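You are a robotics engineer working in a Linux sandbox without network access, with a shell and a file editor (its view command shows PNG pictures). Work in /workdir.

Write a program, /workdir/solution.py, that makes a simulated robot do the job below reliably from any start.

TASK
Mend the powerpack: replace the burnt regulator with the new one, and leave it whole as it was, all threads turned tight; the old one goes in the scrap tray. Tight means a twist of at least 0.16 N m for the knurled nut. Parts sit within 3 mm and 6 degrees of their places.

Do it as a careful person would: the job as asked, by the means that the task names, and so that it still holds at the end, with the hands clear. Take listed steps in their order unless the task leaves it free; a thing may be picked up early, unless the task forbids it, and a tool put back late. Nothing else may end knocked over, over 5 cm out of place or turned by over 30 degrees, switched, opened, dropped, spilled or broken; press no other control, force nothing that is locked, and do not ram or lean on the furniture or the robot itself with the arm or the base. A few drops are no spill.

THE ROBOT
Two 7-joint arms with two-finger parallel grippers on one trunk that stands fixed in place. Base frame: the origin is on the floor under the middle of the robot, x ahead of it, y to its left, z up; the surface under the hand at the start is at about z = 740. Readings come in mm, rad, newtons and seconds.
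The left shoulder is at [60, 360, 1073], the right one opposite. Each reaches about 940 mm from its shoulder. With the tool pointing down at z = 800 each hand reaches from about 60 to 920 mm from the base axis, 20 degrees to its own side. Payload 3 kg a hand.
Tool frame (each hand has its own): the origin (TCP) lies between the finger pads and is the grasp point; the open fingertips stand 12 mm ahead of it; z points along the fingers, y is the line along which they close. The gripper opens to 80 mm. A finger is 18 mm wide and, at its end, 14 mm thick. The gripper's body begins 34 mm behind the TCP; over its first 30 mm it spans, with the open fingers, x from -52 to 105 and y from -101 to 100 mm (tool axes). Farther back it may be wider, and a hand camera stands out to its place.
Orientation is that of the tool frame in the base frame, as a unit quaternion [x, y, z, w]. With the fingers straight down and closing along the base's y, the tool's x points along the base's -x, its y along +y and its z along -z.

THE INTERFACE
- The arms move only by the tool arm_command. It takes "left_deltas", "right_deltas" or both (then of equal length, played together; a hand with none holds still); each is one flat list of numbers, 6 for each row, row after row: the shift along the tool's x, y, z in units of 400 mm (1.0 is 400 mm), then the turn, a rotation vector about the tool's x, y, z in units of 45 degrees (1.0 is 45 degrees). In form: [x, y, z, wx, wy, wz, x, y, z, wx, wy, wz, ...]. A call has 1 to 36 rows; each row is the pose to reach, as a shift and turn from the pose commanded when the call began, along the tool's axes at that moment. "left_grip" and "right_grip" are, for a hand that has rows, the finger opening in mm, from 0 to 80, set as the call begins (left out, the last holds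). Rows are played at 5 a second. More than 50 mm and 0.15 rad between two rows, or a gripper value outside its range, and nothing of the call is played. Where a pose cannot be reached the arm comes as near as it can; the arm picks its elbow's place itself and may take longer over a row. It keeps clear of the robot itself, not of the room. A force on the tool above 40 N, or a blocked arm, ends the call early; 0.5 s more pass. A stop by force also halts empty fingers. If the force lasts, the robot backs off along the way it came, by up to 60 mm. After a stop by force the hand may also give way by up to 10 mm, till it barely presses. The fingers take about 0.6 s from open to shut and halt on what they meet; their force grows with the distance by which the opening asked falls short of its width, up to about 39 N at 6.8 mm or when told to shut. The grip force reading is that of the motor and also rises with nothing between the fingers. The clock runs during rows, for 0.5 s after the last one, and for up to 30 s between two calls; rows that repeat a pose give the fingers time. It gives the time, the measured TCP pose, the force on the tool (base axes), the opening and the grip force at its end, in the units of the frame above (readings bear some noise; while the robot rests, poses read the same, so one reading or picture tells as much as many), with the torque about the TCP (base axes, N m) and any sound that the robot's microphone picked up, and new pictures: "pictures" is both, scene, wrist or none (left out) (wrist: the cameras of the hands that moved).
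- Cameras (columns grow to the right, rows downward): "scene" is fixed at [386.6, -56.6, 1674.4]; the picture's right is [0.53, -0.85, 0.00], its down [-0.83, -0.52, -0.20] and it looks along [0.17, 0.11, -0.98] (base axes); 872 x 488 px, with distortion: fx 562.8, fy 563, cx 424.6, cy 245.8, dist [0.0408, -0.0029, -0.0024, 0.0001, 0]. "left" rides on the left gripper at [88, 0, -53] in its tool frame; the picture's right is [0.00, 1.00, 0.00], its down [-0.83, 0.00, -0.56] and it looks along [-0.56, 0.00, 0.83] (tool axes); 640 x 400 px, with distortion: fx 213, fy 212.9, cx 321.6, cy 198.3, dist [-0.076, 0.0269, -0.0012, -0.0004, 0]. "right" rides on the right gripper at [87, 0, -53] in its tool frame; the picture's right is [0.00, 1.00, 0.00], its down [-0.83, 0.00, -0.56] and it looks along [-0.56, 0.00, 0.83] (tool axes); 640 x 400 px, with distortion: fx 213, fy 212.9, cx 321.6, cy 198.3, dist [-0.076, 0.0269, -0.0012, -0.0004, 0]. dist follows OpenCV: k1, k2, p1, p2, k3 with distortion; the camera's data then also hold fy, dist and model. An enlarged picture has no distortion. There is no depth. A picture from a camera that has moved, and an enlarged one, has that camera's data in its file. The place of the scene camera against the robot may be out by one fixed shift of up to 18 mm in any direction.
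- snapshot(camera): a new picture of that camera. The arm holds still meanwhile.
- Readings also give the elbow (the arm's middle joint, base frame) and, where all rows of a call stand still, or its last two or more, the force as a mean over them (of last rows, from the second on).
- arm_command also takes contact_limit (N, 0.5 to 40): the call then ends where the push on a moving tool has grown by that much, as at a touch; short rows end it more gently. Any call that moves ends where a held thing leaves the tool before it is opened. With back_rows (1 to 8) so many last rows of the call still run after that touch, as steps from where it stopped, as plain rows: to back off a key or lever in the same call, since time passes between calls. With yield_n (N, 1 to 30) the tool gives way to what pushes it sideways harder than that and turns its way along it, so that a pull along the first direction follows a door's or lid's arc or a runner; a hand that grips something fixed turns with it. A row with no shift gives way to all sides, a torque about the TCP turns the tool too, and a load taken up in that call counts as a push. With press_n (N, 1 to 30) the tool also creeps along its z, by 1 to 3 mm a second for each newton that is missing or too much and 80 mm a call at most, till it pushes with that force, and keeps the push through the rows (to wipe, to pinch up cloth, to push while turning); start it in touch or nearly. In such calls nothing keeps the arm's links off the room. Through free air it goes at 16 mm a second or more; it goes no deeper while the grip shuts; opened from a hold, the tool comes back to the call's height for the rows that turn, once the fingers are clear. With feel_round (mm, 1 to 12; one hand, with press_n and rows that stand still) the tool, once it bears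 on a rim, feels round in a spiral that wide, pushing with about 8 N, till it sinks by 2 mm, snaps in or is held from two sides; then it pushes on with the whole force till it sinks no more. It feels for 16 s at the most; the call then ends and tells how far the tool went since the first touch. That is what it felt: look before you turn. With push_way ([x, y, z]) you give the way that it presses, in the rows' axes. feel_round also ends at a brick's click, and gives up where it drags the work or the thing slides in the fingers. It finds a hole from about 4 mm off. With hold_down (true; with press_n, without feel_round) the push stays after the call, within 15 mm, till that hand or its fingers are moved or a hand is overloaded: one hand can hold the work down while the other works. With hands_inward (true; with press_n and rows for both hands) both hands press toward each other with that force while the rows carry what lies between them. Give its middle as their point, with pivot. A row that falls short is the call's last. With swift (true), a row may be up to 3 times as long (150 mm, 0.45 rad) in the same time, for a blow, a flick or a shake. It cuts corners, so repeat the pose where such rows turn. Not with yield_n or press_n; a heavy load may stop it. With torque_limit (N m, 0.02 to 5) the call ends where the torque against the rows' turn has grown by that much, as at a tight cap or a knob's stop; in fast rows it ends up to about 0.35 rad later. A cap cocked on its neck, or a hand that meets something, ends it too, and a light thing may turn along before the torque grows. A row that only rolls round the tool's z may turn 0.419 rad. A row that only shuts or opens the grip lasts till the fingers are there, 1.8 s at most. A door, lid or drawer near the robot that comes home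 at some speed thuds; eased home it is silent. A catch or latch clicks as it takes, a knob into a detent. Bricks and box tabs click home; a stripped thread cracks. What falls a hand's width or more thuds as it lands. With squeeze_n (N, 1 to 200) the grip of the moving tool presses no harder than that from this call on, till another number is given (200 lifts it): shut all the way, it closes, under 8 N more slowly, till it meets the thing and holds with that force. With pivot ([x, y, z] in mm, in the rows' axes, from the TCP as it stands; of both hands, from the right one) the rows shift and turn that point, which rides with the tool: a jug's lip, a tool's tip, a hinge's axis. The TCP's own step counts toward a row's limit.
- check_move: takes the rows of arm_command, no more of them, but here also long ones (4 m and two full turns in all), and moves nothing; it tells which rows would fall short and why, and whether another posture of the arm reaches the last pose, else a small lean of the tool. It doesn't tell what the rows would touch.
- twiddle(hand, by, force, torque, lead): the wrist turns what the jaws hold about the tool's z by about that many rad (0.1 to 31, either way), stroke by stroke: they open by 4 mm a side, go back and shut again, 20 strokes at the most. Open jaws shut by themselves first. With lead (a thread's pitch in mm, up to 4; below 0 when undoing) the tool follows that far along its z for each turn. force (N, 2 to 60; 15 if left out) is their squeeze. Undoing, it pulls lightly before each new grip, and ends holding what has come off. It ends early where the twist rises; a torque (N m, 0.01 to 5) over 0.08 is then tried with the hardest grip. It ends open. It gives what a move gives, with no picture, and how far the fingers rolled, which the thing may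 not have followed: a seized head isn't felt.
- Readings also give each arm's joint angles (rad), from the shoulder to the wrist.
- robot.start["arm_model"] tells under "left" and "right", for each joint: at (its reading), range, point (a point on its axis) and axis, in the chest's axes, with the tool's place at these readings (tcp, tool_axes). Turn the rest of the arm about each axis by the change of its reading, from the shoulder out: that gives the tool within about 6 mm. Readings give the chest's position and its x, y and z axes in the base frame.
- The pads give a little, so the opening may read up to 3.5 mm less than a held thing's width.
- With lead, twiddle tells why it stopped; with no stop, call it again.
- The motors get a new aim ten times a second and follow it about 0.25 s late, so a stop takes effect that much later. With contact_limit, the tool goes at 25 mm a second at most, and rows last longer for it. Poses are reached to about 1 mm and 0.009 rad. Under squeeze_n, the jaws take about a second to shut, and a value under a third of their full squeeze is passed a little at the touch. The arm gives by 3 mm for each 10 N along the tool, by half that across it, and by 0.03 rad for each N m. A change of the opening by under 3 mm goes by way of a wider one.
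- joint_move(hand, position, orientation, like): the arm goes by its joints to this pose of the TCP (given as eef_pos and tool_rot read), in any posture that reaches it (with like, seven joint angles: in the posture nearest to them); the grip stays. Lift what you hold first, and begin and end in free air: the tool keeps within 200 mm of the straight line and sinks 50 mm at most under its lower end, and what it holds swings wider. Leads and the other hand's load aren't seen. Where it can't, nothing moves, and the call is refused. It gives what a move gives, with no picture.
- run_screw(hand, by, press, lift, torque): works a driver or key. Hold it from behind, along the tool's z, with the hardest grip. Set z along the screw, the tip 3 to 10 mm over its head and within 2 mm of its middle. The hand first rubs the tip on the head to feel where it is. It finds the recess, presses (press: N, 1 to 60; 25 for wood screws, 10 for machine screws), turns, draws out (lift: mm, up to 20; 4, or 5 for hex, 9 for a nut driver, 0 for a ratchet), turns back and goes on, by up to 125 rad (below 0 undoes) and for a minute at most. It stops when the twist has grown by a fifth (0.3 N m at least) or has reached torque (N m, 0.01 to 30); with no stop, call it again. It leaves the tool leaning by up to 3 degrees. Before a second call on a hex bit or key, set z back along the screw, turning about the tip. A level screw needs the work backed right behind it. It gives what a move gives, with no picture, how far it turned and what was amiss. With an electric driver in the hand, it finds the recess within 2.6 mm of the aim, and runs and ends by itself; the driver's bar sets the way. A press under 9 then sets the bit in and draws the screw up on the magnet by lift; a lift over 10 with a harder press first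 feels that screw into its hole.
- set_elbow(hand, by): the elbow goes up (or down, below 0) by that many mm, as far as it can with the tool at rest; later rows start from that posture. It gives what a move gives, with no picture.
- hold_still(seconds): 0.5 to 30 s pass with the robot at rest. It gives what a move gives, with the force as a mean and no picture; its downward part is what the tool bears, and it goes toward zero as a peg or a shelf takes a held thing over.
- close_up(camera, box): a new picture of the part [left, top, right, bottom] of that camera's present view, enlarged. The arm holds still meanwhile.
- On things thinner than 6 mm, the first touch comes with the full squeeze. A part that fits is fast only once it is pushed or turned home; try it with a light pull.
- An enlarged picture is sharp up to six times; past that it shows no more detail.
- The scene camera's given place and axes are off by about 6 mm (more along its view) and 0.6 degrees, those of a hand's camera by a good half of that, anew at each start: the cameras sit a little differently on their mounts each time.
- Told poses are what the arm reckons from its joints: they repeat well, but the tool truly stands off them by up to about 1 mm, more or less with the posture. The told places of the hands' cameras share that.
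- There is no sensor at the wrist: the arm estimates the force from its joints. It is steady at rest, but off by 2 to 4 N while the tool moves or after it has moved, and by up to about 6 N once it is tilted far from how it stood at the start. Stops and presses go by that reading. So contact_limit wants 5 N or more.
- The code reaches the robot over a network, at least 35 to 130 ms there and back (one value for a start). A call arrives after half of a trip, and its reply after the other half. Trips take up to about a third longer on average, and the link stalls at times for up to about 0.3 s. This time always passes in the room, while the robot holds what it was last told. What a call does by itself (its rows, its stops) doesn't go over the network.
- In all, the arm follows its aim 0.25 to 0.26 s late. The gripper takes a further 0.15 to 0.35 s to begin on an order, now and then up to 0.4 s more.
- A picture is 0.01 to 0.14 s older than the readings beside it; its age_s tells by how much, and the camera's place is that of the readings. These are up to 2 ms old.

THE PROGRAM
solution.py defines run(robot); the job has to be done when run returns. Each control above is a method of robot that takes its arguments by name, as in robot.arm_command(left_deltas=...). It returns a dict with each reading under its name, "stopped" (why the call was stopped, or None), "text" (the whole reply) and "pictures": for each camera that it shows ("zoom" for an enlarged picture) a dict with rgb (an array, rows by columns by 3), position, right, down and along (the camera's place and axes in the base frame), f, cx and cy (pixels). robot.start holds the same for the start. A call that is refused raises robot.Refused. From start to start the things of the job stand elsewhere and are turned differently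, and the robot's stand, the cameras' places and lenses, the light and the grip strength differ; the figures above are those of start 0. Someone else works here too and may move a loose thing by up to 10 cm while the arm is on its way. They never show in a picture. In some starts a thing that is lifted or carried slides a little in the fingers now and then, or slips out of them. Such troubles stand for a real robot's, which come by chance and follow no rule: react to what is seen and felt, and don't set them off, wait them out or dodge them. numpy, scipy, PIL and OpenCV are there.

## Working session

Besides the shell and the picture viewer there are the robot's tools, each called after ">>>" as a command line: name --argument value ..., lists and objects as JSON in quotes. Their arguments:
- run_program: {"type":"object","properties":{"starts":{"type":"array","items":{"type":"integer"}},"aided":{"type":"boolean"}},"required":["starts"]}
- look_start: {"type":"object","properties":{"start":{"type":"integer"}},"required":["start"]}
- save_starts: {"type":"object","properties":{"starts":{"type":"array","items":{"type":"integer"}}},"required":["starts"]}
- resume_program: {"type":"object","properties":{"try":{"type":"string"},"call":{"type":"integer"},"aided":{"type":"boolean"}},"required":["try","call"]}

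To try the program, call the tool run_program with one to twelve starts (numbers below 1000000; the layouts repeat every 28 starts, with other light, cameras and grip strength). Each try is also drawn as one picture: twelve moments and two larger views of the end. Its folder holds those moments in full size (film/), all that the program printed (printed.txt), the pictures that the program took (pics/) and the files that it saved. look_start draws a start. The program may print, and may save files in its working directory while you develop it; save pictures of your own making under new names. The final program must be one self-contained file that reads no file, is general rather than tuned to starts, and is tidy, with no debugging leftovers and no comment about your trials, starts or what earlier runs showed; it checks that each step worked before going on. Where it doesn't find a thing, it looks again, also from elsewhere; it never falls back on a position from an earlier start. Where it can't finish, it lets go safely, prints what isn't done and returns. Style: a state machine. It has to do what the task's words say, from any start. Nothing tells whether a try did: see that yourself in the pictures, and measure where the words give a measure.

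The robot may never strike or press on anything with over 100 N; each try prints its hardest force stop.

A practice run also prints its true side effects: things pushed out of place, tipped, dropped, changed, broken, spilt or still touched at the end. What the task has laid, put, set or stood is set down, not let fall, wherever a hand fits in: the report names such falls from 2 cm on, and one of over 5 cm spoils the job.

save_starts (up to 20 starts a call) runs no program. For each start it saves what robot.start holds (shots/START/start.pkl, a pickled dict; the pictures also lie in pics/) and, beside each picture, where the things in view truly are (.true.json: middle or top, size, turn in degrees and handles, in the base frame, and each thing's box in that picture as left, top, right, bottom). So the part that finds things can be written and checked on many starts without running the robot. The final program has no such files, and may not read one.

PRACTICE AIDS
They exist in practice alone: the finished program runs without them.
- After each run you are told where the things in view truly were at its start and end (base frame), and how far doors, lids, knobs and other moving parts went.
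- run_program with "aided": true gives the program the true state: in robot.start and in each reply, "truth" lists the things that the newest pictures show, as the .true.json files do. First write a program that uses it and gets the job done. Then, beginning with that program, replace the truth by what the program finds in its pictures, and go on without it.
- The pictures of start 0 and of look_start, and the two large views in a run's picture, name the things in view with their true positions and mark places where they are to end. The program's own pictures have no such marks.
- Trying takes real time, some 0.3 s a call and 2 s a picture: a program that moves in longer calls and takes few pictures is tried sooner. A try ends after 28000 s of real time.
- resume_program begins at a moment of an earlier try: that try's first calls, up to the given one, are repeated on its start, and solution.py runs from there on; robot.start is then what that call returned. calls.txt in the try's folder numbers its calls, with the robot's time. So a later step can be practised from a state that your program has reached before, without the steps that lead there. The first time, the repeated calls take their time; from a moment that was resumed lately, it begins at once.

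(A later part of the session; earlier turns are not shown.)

```bash
cd /workdir && cat dev/src/35_find.py dev/src/40_arm.py
```

```text
# ---------------------------------------------------------------- finding things

# How far a fit may stray, freedom by freedom.
STANDING = (5, 5, 0.3, 0.003, 0.003, 0.1)   # for a thing that stands on something level
ASKEW = (5, 5, 5, 0.08, 0.08, 0.1)          # for one that need not


class Table:
    """The table top; its frame has x along it and y towards the wall behind it."""

    def __init__(self, pose, half):
        self.pose, self.half = pose, np.array(half, float)

    @staticmethod
    def find(views):
        """The rectangle round the largest green area in these views, or None."""
        cell = 4
        grid = level_grid(np.arange(-200, 1400, cell), np.arange(-1100, 1100, cell)) + UP * TABLE_Z
        green = np.max([view.likeness(GREEN, grid) for view in views], 0) > 0.5
        green = cv2.morphologyEx(green.astype(np.uint8), cv2.MORPH_OPEN, np.ones((5, 5)))
        count, labels, sizes, _ = cv2.connectedComponentsWithStats(green)
        if count < 2 or sizes[1:, cv2.CC_STAT_AREA].max() * cell ** 2 < 1e5:
            return None
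        top = grid[labels == 1 + np.argmax(sizes[1:, cv2.CC_STAT_AREA])][:, :2]
        middle, (length, width), angle = cv2.minAreaRect(top.astype(np.float32))
        if length < width:
            length, width, angle = width, length, angle + 90
        pose = flat_pose(*middle, TABLE_Z, angle * DEG)
        if pose[:2, 1] @ middle < 0:
            pose = spun(pose, math.pi)
        table = Table(pose, (length / 2, width / 2))
        for view in views:
            table.refine(view)
        return table

    def refine(self, view):
        """Match the edge along the wall, where this view shows it from near enough."""
        a, b = self.half
        edge = line((20 - a, b, 0), (a - 20, b, 0), (0, 1, 0), GREENER, 120)
        fit = view.fit(edge, self.pose, (0.01, 4, 0.01, 1e-5, 1e-5, 0.005), reaches=(10, 6, 4, 3))
        if fit.matched >= 25:
            self.pose = fit.pose

    def local(self, points):
        return carry(inverse(self.pose), points)

    def to_wall(self, points):
        return self.half[1] + 2 - self.local(points)[..., 1]

    def to_rim(self, points):
        return np.min(self.half - np.abs(self.local(points)[..., :2]), -1)

    def grid(self, cell, margin=0.0):
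        xs, ys = (np.arange(-half - margin, half + margin, cell) for half in self.half)
        return carry(self.pose, level_grid(xs, ys))


def sightings(view, thing, table, foot):
    """Scores and rough poses where the view's colours suggest the thing, with its foot that high."""
    cell = 3
    grid = table.grid(cell, 30)
    layers = [view.likeness(patch.colour, grid + UP * (foot + patch.centre[2]), 0.25)
              for patch in thing.patches]
    yaws = [0] if thing.round else np.arange(0, 180 if thing.twofold else 360, 7.5) * DEG
    scores = np.ones((len(yaws),) + grid.shape[:2], np.float32)
    for score, yaw in zip(scores, yaws):
        for patch, layer in zip(thing.patches, layers):
            share = cv2.filter2D(layer, -1, patch.kernel(yaw, cell))
            score *= 1 - share if patch.border else share
    best, found = scores.max(0), []
    for _ in range(2):
        cell_at = np.unravel_index(np.argmax(best), best.shape)
        if best[cell_at] < 0.15:
            break
        yaw = yaw_of(table.pose) + yaws[np.argmax(scores[(slice(None), *cell_at)])]
        found.append((float(best[cell_at]), flat_pose(*grid[cell_at][:2], TABLE_Z + foot, yaw)))
        best[np.linalg.norm(grid - grid[cell_at], axis=2) < thing.size[1]] = 0
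    return found


def match(view, thing, guess, doubt, slack):
    """The fit of a thing whose outline lies within doubt (mm) of where the guess puts it."""
    turns = [0] if thing.round else spaced(doubt, 1.6) / (thing.size[0] / 2)
    shifts = box_points(spaced(doubt, 1.6), spaced(doubt, 1.6), [0]) @ guess[:3, :3].T
    starts = [shifted(pose, shift) for turn in turns for pose in [spun(guess, turn)] for shift in shifts]
    fit = view.best_fit(thing.edges, guess, starts, (*slack[:5], 1e-4) if thing.round else slack)
    if thing.twofold and thing.seat and not thing.seated:
        # Only its two holes, one wide and one narrow, tell which way round it lies.
        reverse = view.fit(thing.edges, fit.pose @ flat_pose(0, 0, 0, math.pi), slack)
        if reverse.matched >= fit.matched + 7:
            return reverse
    return fit


# ---------------------------------------------------------------- the arms

ROW_UNITS = np.array([400.0] * 3 + [math.pi / 4] * 3)
MOUNT = make_pose((86.65, 0, -52.8), Rotation.from_matrix(
    [[0, -0.8269, -0.5624], [1, 0, 0], [0, -0.5624, 0.8269]]).as_rotvec())
WRIST_BACK, WRIST_ASIDE = 207.0, 88.0
WRIST_EASY, WRIST_LIMIT = 670.0, 706.0


def finger_edges(gap):
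    """The edges of the dark finger pads, in the tool's frame."""
    edges = []
    for side in (-1, 1):
        def at(x, y, z):
            return x, side * (gap / 2 + y), z
        edges += [line(at(8.75, 2, 9.68), at(8.75, 7.5, 9.83), (0, 0, 1), DARKER, 5),
                  line(at(8.75, 9.46, 7), at(8.75, 9.46, -4), (0, side, 0), DARKER, 8),
                  line(at(6, 8.05, -5.78), at(-7, 8.05, -5.78), (0, side, 0), DARKER, 7),
                  line(at(-8.75, 1.5, -5.32), at(-8.75, 6.2, -5.44), (-1, 0, 0), DARKER, 5)]
    return joined(edges)


def hand_bodies(gap):
    """The convex parts of the hand that its own camera sees."""
    bodies = [box_points((-35, 35), (-101, 101), (-34, -45))]
    for side in (-1, 1):
        pad = box_points((-10, 10), side * (gap / 2 + np.array([-0.5, 15.5])), (-7, 11.5))
        root = box_points((-13, 13), side * (gap / 2 + np.array([8, 32])), [-36])
        bodies += [pad, np.vstack([pad[np.abs(pad[:, 1]) > gap / 2 + 5], root])]
    return bodies


@lru_cache
def hand_points(gap):
    """Points all over the hand's outside, in the tool's frame."""
    points = [box_points((-30, -15, 0, 15, 30), spaced(84, 12), [-34]),
              box_points((-15, 0, 15), (-101, -92, 92, 101), (-34, -75)),
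              box_points(np.linspace(45, 105, 6), spaced(21, 12), [-41]),
              box_points((-52, -41), (-20, 0, 20), [-45]), box_points([105], (-21, 21), [-75])]
    points += [[55 * heading(k * 30 * DEG) + UP * z for k in range(12)] for z in (-120, -260)]
    for outward, z in ((0, 12), (5, 12), (10, 12), (14.5, 12), (16.5, -6), (22, -20), (27, -34)):
        points.append(box_points(spaced(9, 6), (-gap / 2 - outward, gap / 2 + outward), [z]))
    return np.vstack(points)


def path(start, end, step, turn=0.14, spin=None):
    """Even poses from start (left out) to end; spin is the turn about the vertical on the way."""
    spin = wrap(yaw_of(end) - yaw_of(start)) if spin is None else spin
    shift, lean = end[:3, 3] - start[:3, 3], offset(start, spun(end, -spin))[3:]
    count = max(1, math.ceil(np.linalg.norm(shift) / step),
                math.ceil((abs(spin) + np.linalg.norm(lean)) / turn))
    return [shifted(spun(start @ make_pose(turn=lean * part), spin * part), shift * part)
            for part in np.arange(1, count + 1) / count]


class Arm:
    """One arm with its gripper and camera."""

    def __init__(self, robot, hand):
        self.robot, self.hand, self.reading = robot, hand, robot.start
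        model = robot.start["arm_model"][hand]
        self.shoulder = np.add(robot.start["chest position"], model["point"][0])
        self.rolls = np.sort(np.multiply(model["range"][6], np.sign(model["axis"][6][2])))
        self.aim = self.pose        # where the tool settles under the present command
        self.settled = 1            # free moves that this estimate rests on
        self.mount = MOUNT
        self.load = None            # the thing in the fingers
        self.held = None            # its pose in the tool's frame
        self.width = None           # the opening that it gave
        self.shut = False
        self.parked = False

    @property
    def pose(self):
        turn = Rotation.from_quat(self.reading[self.hand + "_tool_rot"]).as_rotvec()
        return make_pose(self.reading[self.hand + "_eef_pos"], turn)

    @property
    def gap(self):
        return self.reading[self.hand + "_finger_gap"]

    def holds(self):
        """Whether the load is still between the fingers."""
        return abs(self.gap - self.width) < 3

    # ------------------------------------------------------------ reach

    def posture(self, tools):
        """For one tool pose or many: the wrist's distance from the shoulder, and its roll."""
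        x, y, z = np.einsum("...ij,...i->j...", tools[..., :3, :3], self.shoulder - tools[..., :3, 3])
        middle = self.rolls.mean()
        return np.hypot(np.hypot(x, y) - WRIST_ASIDE, z + WRIST_BACK), middle + wrap(np.arctan2(y, x) - middle)

    def strain(self, tools):
        """A cost that grows towards the limits of the arm, and is infinite beyond them."""
        reach, roll = self.posture(tools)
        spare = np.minimum(roll - self.rolls[0], self.rolls[1] - roll)
        cost = (np.maximum(reach - WRIST_EASY, 0) / 10) ** 2 + 0.4 * np.abs(roll) + 8 * np.maximum(0.7 - spare, 0)
        return np.where((reach < WRIST_LIMIT) & (spare > 0.25), cost, np.inf)

    def drawn_in(self, tool, reach):
        """The tool pose, moved towards the shoulder as far as the wrist lies beyond that reach."""
        x, y, _ = self.shoulder - tool[:3, 3]
        return shifted(tool, heading(math.atan2(y, x)) * max(self.posture(tool)[0] - reach, 0))

    def spin_between(self, start, end):
        """The turn about the vertical from one tool pose to another that the wrist can make."""
        roll = self.posture(end)[1] - self.posture(start)[1]
        return roll + wrap(yaw_of(end) - yaw_of(start) - roll)

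    def points(self):
        """The hand and what it holds, in the tool's frame."""
        points = hand_points(round(self.gap))
        if self.load:
            points = np.vstack([points, carry(self.held, self.load.corners())])
        return points

    # ------------------------------------------------------------ moves

    def play(self, poses, grip=None, free=True, **options):
        """Pass through these poses; False if the arm stopped short. Free: nothing is touched."""
        if grip is not None:
            options[self.hand + "_grip"], self.shut = float(grip), grip == 0
        while poses:
            rows = np.array([offset(self.aim, pose) for pose in poses[:36]])
            count = 1 + np.argmax(np.append(np.linalg.norm(rows[:-1, 3:], axis=1) > 2.7, True))
            options[self.hand + "_deltas"] = (rows[:count] / ROW_UNITS).ravel().tolist()
            self.reading = self.robot.arm_command(**options)
            options.pop(self.hand + "_grip", None)
            self.aim, poses = poses[count - 1], poses[count:]
            miss = offset(self.aim, self.pose)
            short = np.linalg.norm(miss[:3]) > 8 or np.linalg.norm(miss[3:]) > 0.1
            if self.reading["stopped"] or short or "press_n" in options:
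                self.aim, self.settled = self.pose, 0
                return not self.reading["stopped"] and (not short or "press_n" in options)
            if free:
                self.settled = min(self.settled + 1, 4)
                self.aim = self.aim @ make_pose(miss[:3] / self.settled, miss[3:] / self.settled)
        return True

    def move(self, goal, step=40.0, **options):
        return self.play(path(self.aim, goal, step), **options)

    def rise(self, by, step=15.0, **options):
        return self.move(shifted(self.aim, UP * by), step, **options)

    def set_fingers(self, gap, **options):
        self.play([self.aim], grip=gap, free=False, **options)

    def roll(self, angle, turn=0.4, **options):
        """Turn the tool about its own z; a positive angle tightens."""
        count = math.ceil(abs(angle) / turn)
        return self.play([self.aim @ flat_pose(0, 0, 0, angle * (k + 1) / count) for k in range(count)],
                         **options)

    # ------------------------------------------------------------ the camera

    def calibrate(self):
        """Learn from an enlarged picture of the fingers how the camera truly sits on the hand."""
        picture = self.robot.close_up(camera=self.hand, box=[150, 180, 490, 392])["pictures"]["zoom"]
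        edges = finger_edges(self.gap).moved(inverse(MOUNT))
        starts = [make_pose(shift) for shift in box_points(spaced(8, 1.6), spaced(8, 1.6), spaced(16, 2))]
        slack = (2.5, 2.5, 4, 0.0035, 0.0035, 0.0035)
        fit = View(picture, np.eye(4)).best_fit(edges, np.eye(4), starts, slack, step=1.5)
        if fit.share > 0.6:
            self.mount = MOUNT @ inverse(fit.pose)
        return fit.share > 0.6

    def view(self, picture, load_hidden=True):
        tool = camera_pose(picture) @ inverse(MOUNT)
        view = View(picture, tool @ self.mount, tool)
        for body in hand_bodies(self.gap):
            view.hide(carry(tool, body))
        if self.load and load_hidden:
            view.hide(carry(tool @ self.held, self.load.corners(1.5)))
        return view

    def snapshot(self):
        return self.view(self.robot.snapshot(camera=self.hand)["pictures"][self.hand])

    def zoom(self, points):
        """An enlarged picture of these points, or None where they lie outside the camera's field."""
        lens = Lens(self.robot.start["pictures"][self.hand])
        pixels = lens.pixels(carry(inverse(self.pose @ self.mount), points))
        pixels = pixels[pixels[:, 0] > -1e3]
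        if not len(pixels):
            return None
        low, high = np.clip(pixels.min(0), 0, lens.size), np.clip(pixels.max(0), 0, lens.size)
        if np.min(high - low) < 8:
            return None
        half = np.max(np.append((high - low) / lens.size, 1 / 6)) * lens.size / 2
        middle = np.clip((low + high) / 2, half, lens.size - half)
        box = np.r_[middle - half, middle + half].round().astype(int).tolist()
        return self.robot.close_up(camera=self.hand, box=box)["pictures"]["zoom"]
```

```bash
cd /workdir && cat dev/src/50_plan.py
```

```text
# ---------------------------------------------------------------- planning

RELAY_COST = 12.0       # what it is worth to spare laying a thing down on its way
HEIGHT_WORTH = 2.5      # heights are known better than places, so a gap over a thing counts for more
NUT_OPENING = 32        # narrow enough for the fingers to pass the cover's vent
LONGEST_SHIFT = 42.0    # how far the pack may be moved to make room for the hand


@dataclass
class Grasp:
    arm: Arm
    hold: np.ndarray    # the tool's pose in the thing's frame, once the fingers are shut
    width: float        # of the thing between the shut fingers
    opening: int = NUT_OPENING
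    skew: float = 0.0   # how far the fingers turn the thing as they shut
    lean: float = 0.0   # how far the tool leans about the line that they shut along
    cost: float = 0.0

    def tool(self, pose):
        """Where the open hand goes to take a thing at this pose."""
        return spun(pose @ self.hold, self.skew)


@dataclass
class Plan:
    grasp: Grasp = None
    goal: np.ndarray = None
    cost: float = math.inf
    relay: bool = False


@dataclass
class Strokes:
    arm: Arm = None
    first: float = 0.0  # the tool's heading where an undoing stroke begins
    last: float = 0.0   # and where it ends
    cost: float = math.inf


def is_upright(grasp):
    """Whether a grasp leans little enough for work on the pack."""
    return abs(grasp.lean) < 11 * DEG


def room(points, things):
    """How far the nearest of the points keeps off these things; points lie along the last but one axis."""
    least = np.full(points.shape[:-2], np.inf)
    for thing in things:
        x, y, z = np.moveaxis(carry(inverse(thing.pose), points)[..., None], -2, 0)
        at_x, at_y, length, width, top = np.transpose(thing.blocks)
        beside = np.maximum(np.abs(x - at_x) - length / 2, np.abs(y - at_y) - width / 2)
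        gaps = np.maximum(beside, HEIGHT_WORTH * (z - top))
        least = np.minimum(least, gaps.min((-1, -2)))
    return least


def poses_at(places, turns):
    """Each of the turns at each of the places."""
    poses = np.tile(np.array(turns), (len(places), 1, 1, 1))
    poses[..., :3, 3] = places[:, None]
    return poses.reshape(-1, 4, 4)


def carry_all(poses, points):
    return points @ poses[:, :3, :3].transpose(0, 2, 1) + poses[:, None, :3, 3]


class Scene:
    """What is known of the table and its things, and how the arms can get at them."""

    def __init__(self, arms):
        self.arms, self.table = arms, None
        self.base, self.cover, self.nut = make_base(), make_cover(), make_nut()
        self.sink, self.tray = make_sink(), make_tray()
        self.old = make_regulator("burnt regulator", BROWN, SOOTY, LIGHTER, DARKER, DARKER)
        self.new = make_regulator("new regulator", BLUE, WHITE, MORE_RED, -MORE_BLUE, BLUER)
        self.things = [self.base, self.old, self.new, self.sink, self.cover, self.nut, self.tray]
        for thing in (self.old, self.sink, self.cover, self.nut):
            thing.seated = True
        self.undone = 0.0       # the turns by which the nut is undone
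        self.tried = []         # the held thing, wherever it could not be set down

    def seat_of(self, thing):
        raised = PITCH * max(self.undone, 0) if thing is self.nut else 0
        return shifted(self.base.pose @ make_pose(thing.seat), UP * raised)

    def anchor(self):
        """The part that shows where the pack stands."""
        return self.cover if self.cover.seated else self.base

    def note(self, thing, pose):
        """Keep where a thing is; the pack takes its seated parts along."""
        if thing is self.anchor():
            self.base.pose, self.base.lost = levelled(pose, TABLE_Z), False
            for part in self.things:
                if part.seated:
                    part.pose, part.lost = self.seat_of(part), False
        thing.pose, thing.lost = pose, False

    def others(self, thing):
        return [other for other in self.things if other is not thing and not other.lost]

    def heights(self, thing):
        """Over the table, the heights at which a thing's foot may be."""
        if thing.seated:
            return [thing.seat[2]]
        return [0, thing.seat[2], thing.seat[2] + thing.entry] if thing.fallen else [0]

    def on_seat(self, thing, pose):
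        miss = offset(self.seat_of(thing), pose)
        turn = miss[3:5] if thing.round else miss[3:]
        return np.linalg.norm(miss[:3]) < 2.5 and np.linalg.norm(turn) < 4 * DEG

    def in_tray(self, thing):
        corners = carry(inverse(self.tray.pose) @ thing.pose, thing.corners())
        return bool(np.all(np.abs(corners) < (65, 50, 25)))

    def on_table(self, thing):
        return not thing.fallen and thing.pose[2, 3] < TABLE_Z + 2

    def settle(self, thing):
        """Judge whether a fallen thing has come to rest on its seat, or level on something."""
        if thing is not self.nut and self.on_seat(thing, thing.pose):
            thing.seated, thing.fallen = True, False
        elif tilt_of(thing.pose) < (8 if thing.round else 3) * DEG:
            underside, floor = carry(thing.pose, thing.underside() * 0.7), TABLE_Z
            for other in self.others(thing):
                x, y, _ = carry(inverse(other.pose), underside).T
                for at_x, at_y, length, width, top in other.blocks:
                    if np.any((np.abs(x - at_x) < length / 2) & (np.abs(y - at_y) < width / 2)):
                        floor = max(floor, other.pose[2, 3] + top)
            if abs(thing.pose[2, 3] - floor) < 6:
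                thing.pose, thing.fallen = levelled(thing.pose, floor), False

    def wall_cost(self, points):
        wall = self.table.to_wall(points).min()
        return math.inf if wall < 4 else (max(18 - wall, 0) / 3) ** 2

    def tightness(self, tool, opening, thing):
        """A cost that grows as the hand nears the wall or other things, and is infinite if it would touch."""
        points = carry(tool, hand_points(opening))
        gap = min(room(points, self.others(thing)), HEIGHT_WORTH * (points[:, 2].min() - TABLE_Z))
        return math.inf if gap < 1.5 else self.wall_cost(points) + max(6 - gap, 0)

    def effort(self, arm, tool, opening, thing):
        strain = float(arm.strain(tool))
        return strain if strain == math.inf else strain + self.tightness(tool, opening, thing)

    @lru_cache
    def grasps(self, thing):
        """Ways to hold a thing from above: turned, skewed to its sides or leaning."""
        x, z, length, width = thing.handle
        own = replace(thing, pose=np.eye(4))
        turns, skews = (range(0, 360, 15), [0]) if thing.round else (range(0, 360, 90), range(-30, 31, 15))
        found = []
        for turn, skew, lean in product(turns, skews, (0, -10, 10, -20, 20, -30, 30)):
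            dip = 9 * math.sin(abs(lean) * DEG) - 12 * (1 - math.cos(lean * DEG))
            hold = tool_down((x, 0, z + dip), turn * DEG) @ make_pose(turn=(0, lean * DEG, 0))
            lengthwise = turn % 180 == 90 and not thing.round
            between, beside = (length, width) if lengthwise else (width, length)
            opening = round(between * math.cos(skew * DEG) + beside * math.sin(abs(skew) * DEG) + 9)
            if room(carry(spun(hold, skew * DEG), hand_points(opening)), [own]) > 1.5:
                cost = 0.4 * abs(lean) + abs(skew) + 7 * lengthwise + (turn != 0) * x / 25
                found += [Grasp(arm, hold, between, opening, skew * DEG, lean * DEG, cost)
                          for arm in self.arms]
        return found

    def table_spots(self, thing, reserved=()):
        """Poses on the table for a thing, with costs that keep it handy and out of the way."""
        places = self.table.grid(16).reshape(-1, 3)
        yaws = yaw_of(thing.pose) + np.arange(0, 360, 15) * DEG
        poses = poses_at(places, [flat_pose(0, 0, 0, yaw) for yaw in yaws])
        length, width, height = thing.size
        points = carry_all(poses, box_points(spaced(length / 2, 30), spaced(width / 2, 30), [0]))
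        rim = self.table.to_rim(points).min(1)
        costs = np.where(rim > 25, (np.maximum(70 - rim, 0) / 20) ** 2, np.inf)
        costs += (np.maximum(125 - self.table.to_wall(poses[:, :3, 3]), 0) / 20) ** 2
        costs += np.linalg.norm(poses[:, :2, 3] - thing.pose[:2, 3], axis=1) / 100
        for other in (*self.others(thing), *self.tried, *reserved):
            if not other.seated:
                gap = room(points, [replace(other, blocks=[(0, 0, *other.size)])])
                wanted = 85 if (height > 50) != (other.size[2] > 50) else 50
                costs += np.where(gap > 18, (np.maximum(wanted - gap, 0) / 15) ** 2, np.inf)
        return poses[np.isfinite(costs)], costs[np.isfinite(costs)]

    def nut_spots(self, nut):
        """Table spots that leave the best one to the cover, which is harder to place."""
        plan = self.plan(self.cover, self.table_spots(self.cover), is_upright)
        return self.table_spots(nut, [replace(self.cover, pose=plan.goal, seated=False)])

    def tray_spots(self, thing):
        """Poses in the tray, level or tipped towards a shoulder so that a hand reaches further."""
        places = carry(self.tray.pose, box_points(spaced(36, 9), spaced(21, 7), [4]))
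        poses, costs = [], []
        for arm, lean in [(self.arms[0], 0), *product(self.arms, (8, 16, 24))]:
            axis = np.cross(UP, arm.shoulder - self.tray.pose[:3, 3])
            tipped = make_pose(turn=axis / np.linalg.norm(axis) * lean * DEG)
            some = poses_at(places, [tipped @ spun(self.tray.pose, turn * DEG) for turn in range(0, 360, 15)])
            corners = carry(inverse(self.tray.pose), carry_all(some, thing.corners()))
            some[:, 2, 3] += 4 - corners[..., 2].min(1)
            spare = np.min((62, 47) - np.abs(corners[..., :2]), (1, 2))
            poses.append(some[spare > 7])
            costs.append(0.15 * lean + (np.maximum(28 - spare[spare > 7], 0) / 10) ** 2)
        return np.vstack(poses), np.concatenate(costs)

    def seat_spots(self, thing):
        turns = range(0, 360, 15) if thing.round else [0]
        return np.array([spun(self.seat_of(thing), turn * DEG) for turn in turns]), np.zeros(len(turns))

    def takes(self, thing):
        """The grasps that can take a thing where it lies, with what that costs."""
        grasps = [replace(grasp, cost=grasp.cost + 3 * grasp.arm.parked
                          + self.effort(grasp.arm, grasp.tool(thing.pose), grasp.opening, thing))
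                  for grasp in self.grasps(thing) if not (thing.seated and grasp.skew)]
        return [grasp for grasp in grasps if grasp.cost < math.inf]

    def cheapest(self, thing, grasps, goals, costs, extra=lambda k: 0):
        """The best pair of a grasp and a goal; extra gives a further cost of the k-th goal."""
        best = Plan()
        for grasp in sorted(grasps, key=lambda grasp: grasp.cost):
            if grasp.cost + costs.min(initial=np.inf) >= best.cost:
                break
            tools = goals @ grasp.hold
            totals = grasp.cost + costs + grasp.arm.strain(tools)
            for k in np.argsort(totals)[:400]:
                if totals[k] >= best.cost:
                    break
                total = totals[k] + self.tightness(tools[k], round(grasp.width + 9), thing)
                if total < best.cost and total + extra(k) < best.cost:
                    best = Plan(grasp, goals[k], total + extra(k))
        return best

    def resting_place(self, arm, spots):
        """The best of the spots for what the arm holds."""
        grasp = Grasp(arm, inverse(arm.held), arm.width)
        goal = self.cheapest(arm.load, [grasp], *spots).goal
        if goal is None:
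            raise Setback(f"there is no place for the {arm.load.name}")
        return goal

    def plan(self, thing, spots, suits):
        """How to bring a thing to one of the spots by a grasp that suits, or else to a handier place."""
        takes = [grasp for grasp in self.takes(thing) if is_upright(grasp) or not thing.seated]
        direct = self.cheapest(thing, filter(suits, takes), *spots)
        if direct.cost < RELAY_COST:
            return direct
        stops, costs = self.table_spots(thing)
        seconds = [grasp for grasp in self.grasps(thing) if is_upright(grasp) and not grasp.skew and suits(grasp)]
        onward = np.array([self.cheapest(thing, [grasp], *spots).cost + grasp.arm.strain(stops @ grasp.hold)
                           for grasp in seconds])

        @lru_cache(None)
        def cramped(k):
            grasp = seconds[np.argmin(onward[:, k])]
            return self.tightness(stops[k] @ grasp.hold, grasp.opening, thing)

        relay = self.cheapest(thing, takes, stops, costs + onward.min(0) + RELAY_COST, cramped)
        best = min(direct, replace(relay, relay=True), key=lambda plan: plan.cost)
        if best.grasp is None:
            raise Setback(f"no hand can move the {thing.name} from where it lies")
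        return best

    def strokes(self):
        """The best way to turn the nut."""
        place = carry(self.seat_of(self.nut), (0, 0, self.nut.handle[1]))
        best = Strokes()
        for arm in self.arms:
            x, y, _ = arm.shoulder - place
            yaws = math.atan2(y, x) + np.arange(*arm.rolls, 5 * DEG)
            costs = [self.effort(arm, tool_down(place, yaw), NUT_OPENING, self.nut) for yaw in yaws]
            for first, steps in product(range(len(yaws)), range(6, 32)):
                cost = max(costs[first:first + steps + 1]) + 200 / steps + 2 * arm.parked
                if first + steps < len(yaws) and cost < best.cost:
                    best = Strokes(arm, yaws[first], yaws[first + steps], cost)
        return best

    def handiness(self):
        """What the hardest work on the pack costs where it stands: the regulator and the nut."""
        swap = min(grasp.arm.strain(tool) + self.wall_cost(carry(tool, hand_points(grasp.opening)))
                   for grasp in self.grasps(self.old) if grasp.cost < 2
                   for tool in [grasp.tool(self.seat_of(self.old))])
        return swap + self.strokes().cost

    def roomier_place(self, home):
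        """A pose of the pack near its home that lets the hands in, or None if it stands well enough."""
        anchor, now = self.anchor(), self.base.pose
        least, best = self.handiness() - 8, None
        if least < 16:
            return None
        loose = [thing for thing in self.others(self.base) if not thing.seated]
        stood = anchor.pose
        for turn, length, spin in product(range(-75, 76, 25), (14, 28, LONGEST_SHIFT), (0, -15, 15)):
            shift = heading(yaw_of(self.table.pose) - math.pi / 2 + turn * DEG) * length
            pose = shifted(spun(home, spin * DEG), shift)
            if room(carry(pose, self.base.underside()), loose) > 8:
                self.note(anchor, pose @ inverse(now) @ stood)
                cost = self.handiness() + 0.1 * length + 0.1 * abs(spin)
                if cost < least:
                    least, best = cost, pose
        self.note(anchor, stood)
        return best

    def pack_grasp(self, goal):
        """The grasp on the nut by which the closed pack is best moved to this pose."""
        def cost(grasp):
            tool = goal @ inverse(self.base.pose) @ self.nut.pose @ grasp.hold
            return grasp.cost + grasp.arm.strain(tool) + self.wall_cost(carry(tool, hand_points(grasp.opening)))

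        grasp = min(self.takes(self.nut), key=cost, default=None)
        if grasp is None or cost(grasp) == math.inf:
            raise Setback("no hand can move the pack from where it stands")
        return grasp

    def lookout(self, arm, along):
        """A tool pose high over the table, that share of the way from its middle to its end."""
        place = carry(self.table.pose, (along * self.table.half[0], -80, 240))
        x, y, _ = arm.shoulder - place
        return arm.drawn_in(tool_down(place, math.atan2(y, x)), WRIST_EASY - 30)
```

```bash
cd /workdir && cat dev/src/60_crew.py
```

```text
# ---------------------------------------------------------------- handling things

TRAVEL_Z = TABLE_Z + 95     # clear of all that stands on the table
HOVER = 70.0                # over a grasp, the height from which the camera has a good view
NEAR = 22.0                 # and the height at which the fingertips just clear the thing
SURE = 0.5                  # the share of a thing's edges that has to match
FIRM, HARDEST = 25, 200     # squeezes

# How a held thing may stray in the tool's axes; a round one lies in the grooves of the pads.
IN_HAND = (6, 0.3, 6, 0.01, 0.15, 0.01)
IN_GROOVES = (0.15, 0.15, 6, 0.005, 0.02, 0.005)

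# Where else a part is tried that does not go on its seat, in the base's axes.
FEELERS = ((0, 0), (-0.9, 0), (0.9, 0), (0, -0.9), (0, 0.9), (0, 0))


class Crew:
    """Both arms at the table: they look, pick up, lay down and seat."""

    def __init__(self, robot):
        self.robot = robot
        self.arms = [Arm(robot, hand) for hand in ("left", "right")]
        self.scene = Scene(self.arms)

    # ------------------------------------------------------------ getting about

    @staticmethod
    def must(arm, arrived, doing):
        if not arrived:
            raise Setback(f"the {arm.hand} arm stopped {doing}: {arm.reading['stopped'] or 'out of reach'}")

    @staticmethod
    def above(arm, tool):
        """The tool pose raised till hand and load clear all that is on the table."""
        return shifted(tool, UP * max(TRAVEL_Z - carry(tool, arm.points())[:, 2].min(), 0))

    def hover(self, arm, tool):
        return self.above(arm, shifted(tool, UP * HOVER))

    def fly(self, arm, goal, grip=None):
        """Go up, then across, clear of the wall and within reach, to a goal in free air."""
        table, start = self.scene.table, self.above(arm, arm.aim)
        if start[2, 3] > arm.aim[2, 3] + 4:
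            self.must(arm, arm.move(start, 20), "rising")

        def wall(tool):
            return table.to_wall(carry(tool, arm.points())).min()

        keep, poses = min(wall(start), wall(goal), 25), [arm.aim]
        reach = max(arm.posture(start)[0], arm.posture(goal)[0], WRIST_EASY)
        for pose in path(start, goal, 30, spin=arm.spin_between(start, goal)):
            pose = arm.drawn_in(self.above(arm, pose), reach)
            pose = shifted(pose, table.pose[:3, 1] * min(wall(pose) - keep, 0))
            poses += path(poses[-1], pose, 45, 0.145)
        self.must(arm, arm.play(poses[1:], grip), "on its way")

    def park(self, arm):
        side = np.sign(arm.shoulder[1])
        self.fly(arm, tool_down((305, 271 * side, 1150), -side * 150 * DEG))
        arm.parked = True

    def travel(self, arm, goal, grip=None):
        for other in self.arms:
            if other is not arm and not other.parked:
                self.park(other)
        arm.parked = False
        self.fly(arm, goal, grip)

    # ------------------------------------------------------------ looking

    def overview(self):
        """The view of the scene camera."""
        picture = self.robot.snapshot(camera="scene")["pictures"]["scene"]
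        return View(picture, camera_pose(picture))

    def glance(self, arm, thing, pose, doubt, slack=STANDING):
        """The pose of a thing within doubt (mm) of this one, from an enlarged picture, or None."""
        picture = arm.zoom(carry(pose, thing.corners(doubt + 3)))
        if picture is None:
            return None
        fit = match(arm.view(picture), thing, pose, doubt, ASKEW if thing.fallen else slack)
        return fit.pose if fit.share >= SURE and fit.matched >= 16 else None

    def spot(self, views, thing):
        """The pose of a thing that shows in the arms' present views, or None."""
        scene = self.scene
        found = [(score, guess, arm) for arm, view in views.items() for foot in scene.heights(thing)
                 for score, guess in sightings(view, thing, scene.table, foot)]
        for _, guess, arm in sorted(found, key=lambda sighting: -sighting[0])[:5]:
            if thing.twofold and thing.pose is not None and guess[:3, 0] @ thing.pose[:3, 0] < 0:
                guess = spun(guess, math.pi)
            pose = self.glance(arm, thing, guess, 8)
            if pose is not None:
                return pose
        return None

    def find(self, thing, views=None):
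        """Seek a thing from where the hands are, and then from one lookout after another."""
        thing.lost = True
        lookouts = list(product(sorted(self.arms, key=lambda arm: arm.parked), (0, 0.55, -0.55)))
        pose = self.spot(views or {arm: arm.snapshot() for arm in self.arms if not arm.parked}, thing)
        while pose is None:
            if not lookouts:
                raise Setback(f"the {thing.name} is nowhere to be seen")
            arm, along = lookouts.pop(0)
            self.travel(arm, self.scene.lookout(arm, along))
            pose = self.spot({arm: arm.snapshot()}, thing)
        self.scene.note(thing, pose)

    def locate(self, thing):
        """Find a thing that was lost, and see from close by how a fallen one lies."""
        if thing.lost:
            self.find(thing)
        if thing.fallen:
            grasp = min(self.scene.takes(thing), key=lambda grasp: grasp.cost, default=None)
            if grasp:
                self.travel(grasp.arm, self.hover(grasp.arm, grasp.tool(thing.pose)), grasp.opening)
                self.watch(grasp.arm, thing, 8)
            self.scene.settle(thing)

    def review(self):
        """See anew where the loose things lie."""
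        scene = self.scene
        for thing in scene.others(scene.base):
            if not (thing.seated or thing.fallen or thing is scene.old and scene.in_tray(thing)):
                self.find(thing)

    def watch(self, arm, thing, doubt):
        """Bring a thing's pose up to date; where it is gone, find it and begin the step anew."""
        pose = self.glance(arm, thing, thing.pose, doubt)
        if pose is None:
            self.find(self.scene.anchor() if thing.seated else thing)
            raise Setback(f"the {thing.name} was not where it had been seen")
        self.scene.note(thing, pose)

    def check_load(self, arm):
        """Measure how the held thing sits in the fingers; False if the picture leaves that open."""
        thing = arm.load
        if not arm.holds():
            raise Setback(f"the {thing.name} has slipped from the fingers")
        view = arm.view(arm.zoom(carry(arm.pose @ arm.held, thing.corners(9))), load_hidden=False)
        aside, leans = ([0], [0]) if thing.round else (spaced(9, 1.5), range(-18, 19, 3))
        starts = [view.tool @ make_pose(shift, (0, lean * DEG, 0))
                  for shift in box_points(aside, [0], np.arange(-6, 15, 1.5)) for lean in leans]
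        slack = IN_GROOVES if thing.round else IN_HAND
        fit = view.best_fit(thing.edges.moved(arm.held), view.tool, starts, slack)
        if fit.share >= SURE:
            arm.held = inverse(view.tool) @ fit.pose @ arm.held
        return fit.share >= SURE

    # ------------------------------------------------------------ picking up and letting go

    def reach_for(self, thing, grasp):
        """Bring the open fingers round a thing."""
        arm, scene, planned = grasp.arm, self.scene, thing.pose
        self.travel(arm, self.hover(arm, grasp.tool(planned)), grasp.opening)
        if thing.seated and thing is not scene.anchor():
            self.watch(arm, scene.anchor(), 8)
        self.watch(arm, thing, 8)
        tool = grasp.tool(thing.pose)
        if planned[:3, 0] @ thing.pose[:3, 0] < 0.8 or scene.effort(arm, tool, grasp.opening, thing) == math.inf:
            raise Setback(f"the {thing.name} lies otherwise than was planned for")
        self.must(arm, arm.move(shifted(tool, UP * NEAR), 15), "coming down")
        self.watch(arm, thing, 2)
        tool = grasp.tool(thing.pose)
        over = shifted(tool, UP * NEAR)
        self.must(arm, arm.play([over] + path(over, tool, 5), contact_limit=8), f"at the {thing.name}")

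    @staticmethod
    def grip(arm, thing, width, squeeze):
        arm.set_fingers(0, squeeze_n=squeeze)
        if abs(arm.gap - width) > 3:
            raise Setback(f"the fingers did not close on the {thing.name}")

    def take(self, thing, grasp):
        """Lift the thing that is between the fingers, and see that it came along."""
        arm = grasp.arm
        self.grip(arm, thing, grasp.width, HARDEST if thing is self.scene.cover else FIRM)
        arm.load, arm.held, arm.width = thing, inverse(grasp.hold), arm.gap
        guided = 6 if self.scene.on_table(thing) else thing.entry + 4
        thing.seated = thing.fallen = False
        self.must(arm, arm.rise(guided, 5, contact_limit=12, free=False), f"lifting the {thing.name}")
        self.must(arm, arm.move(self.above(arm, arm.aim), 20), f"lifting the {thing.name}")
        self.check_load(arm)

    def fetch(self, thing, spots, suits):
        """Take up a thing by a grasp that suits one of its spots; gives the arm and that spot."""
        scene = self.scene
        for _ in range(3):
            plan = scene.plan(thing, spots(thing), suits)
            arm, goal = plan.grasp.arm, plan.goal
            if spots == scene.seat_spots and not plan.relay and not thing.fallen:
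                # The pack is measured now, by the same hand, while that is still empty.
                stood = scene.base.pose
                self.travel(arm, self.hover(arm, goal @ plan.grasp.hold), plan.grasp.opening)
                self.watch(arm, scene.anchor(), 8)
                goal = scene.base.pose @ inverse(stood) @ goal
            self.reach_for(thing, plan.grasp)
            self.take(thing, plan.grasp)
            if not plan.relay:
                return arm, goal
            self.lay(arm, goal)
        raise Setback(f"no grasp suits the {thing.name}")

    def release(self, arm):
        """Open the fingers and draw the hand up and off."""
        if arm.shut:
            arm.set_fingers(round(arm.gap + 9))
        arm.load = None
        self.must(arm, arm.rise(NEAR, 8, contact_limit=10), "leaving")
        self.must(arm, arm.move(self.above(arm, shifted(arm.aim, UP * (HOVER - NEAR))), 25), "leaving")

    def let_go(self):
        """Leave both hands empty and clear of the table; what they hold is set down."""
        for arm in self.arms:
            thing = arm.load
            if thing:
                thing.pose = arm.pose @ arm.held
                if arm.holds():
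                    self.lay(arm, self.scene.resting_place(arm, self.scene.table_spots(thing)))
                else:
                    arm.load, thing.lost, thing.fallen = None, True, True
            if self.above(arm, arm.aim)[2, 3] > arm.aim[2, 3] + 4:
                self.release(arm)

    # ------------------------------------------------------------ putting down

    def descend(self, arm, goal, height):
        """Bring the held thing down to that height over its goal, and measure it again."""
        tool = goal @ inverse(arm.held)
        over = at_height(tool, arm.aim[2, 3])
        poses = path(arm.aim, over, 10) + path(over, shifted(tool, UP * height), 5)
        self.must(arm, arm.play(poses, contact_limit=8), f"lowering the {arm.load.name}")
        self.check_load(arm)

    @staticmethod
    def touch_down(arm, goal, height, push):
        """From that height, let the held thing down till it bears; gives how far over its goal it is."""
        tool = goal @ inverse(arm.held)
        over = shifted(tool, UP * height)
        arm.play(path(arm.aim, over, 5) + path(over, shifted(tool, UP * -3.5), 1.5), contact_limit=push, free=False)
        if not arm.holds():
            raise Setback(f"the {arm.load.name} has slipped from the fingers")
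        arm.aim = arm.pose
        return arm.pose[2, 3] - tool[2, 3]

    def lay(self, arm, goal):
        """Set the held thing down at a goal on the table or in the tray."""
        thing = arm.load
        self.travel(arm, self.above(arm, goal @ inverse(arm.held)))
        self.check_load(arm)
        self.scene.tried.append(replace(thing, pose=goal))
        self.descend(arm, goal, 6)
        if self.touch_down(arm, goal, 6, 6) > 4:
            raise Setback(f"something is in the way of the {thing.name}")
        self.scene.tried.clear()
        thing.pose = levelled(goal, carry(goal, thing.underside())[:, 2].min())
        self.release(arm)
        self.watch(arm, thing, 8)

    def insert(self, arm, goal, caught=lambda: True):
        """Bring the held part down on its seat; caught is a further test that it is there."""
        thing, anchor = arm.load, self.scene.anchor()
        self.travel(arm, self.hover(arm, goal @ inverse(arm.held)))
        known = self.check_load(arm) or thing.round
        if not known or carry(arm.held, (thing.handle[0], 0, thing.size[2]))[2] > 7:
            raise Setback(f"the {thing.name} does not sit well enough in the fingers")
        if thing is not self.scene.cover:
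            seen = self.glance(arm, anchor, anchor.pose, 3)
            if seen is None or apart(seen, anchor.pose) > 4:
                raise Setback("the pack has been moved")
        clear = thing.entry + 4
        self.descend(arm, goal, clear)
        for feeler in FEELERS:
            aside = self.scene.base.pose[:3, :2] @ feeler
            height = self.touch_down(arm, shifted(goal, aside), clear, 9)
            self.check_load(arm)
            if height < 2 and tilt_of(arm.pose @ arm.held) < 3 * DEG and caught():
                return
            self.must(arm, arm.rise(clear - height, 5, free=False), f"lifting the {thing.name}")
            self.check_load(arm)
        raise Setback(f"the {thing.name} does not go on its seat")
```

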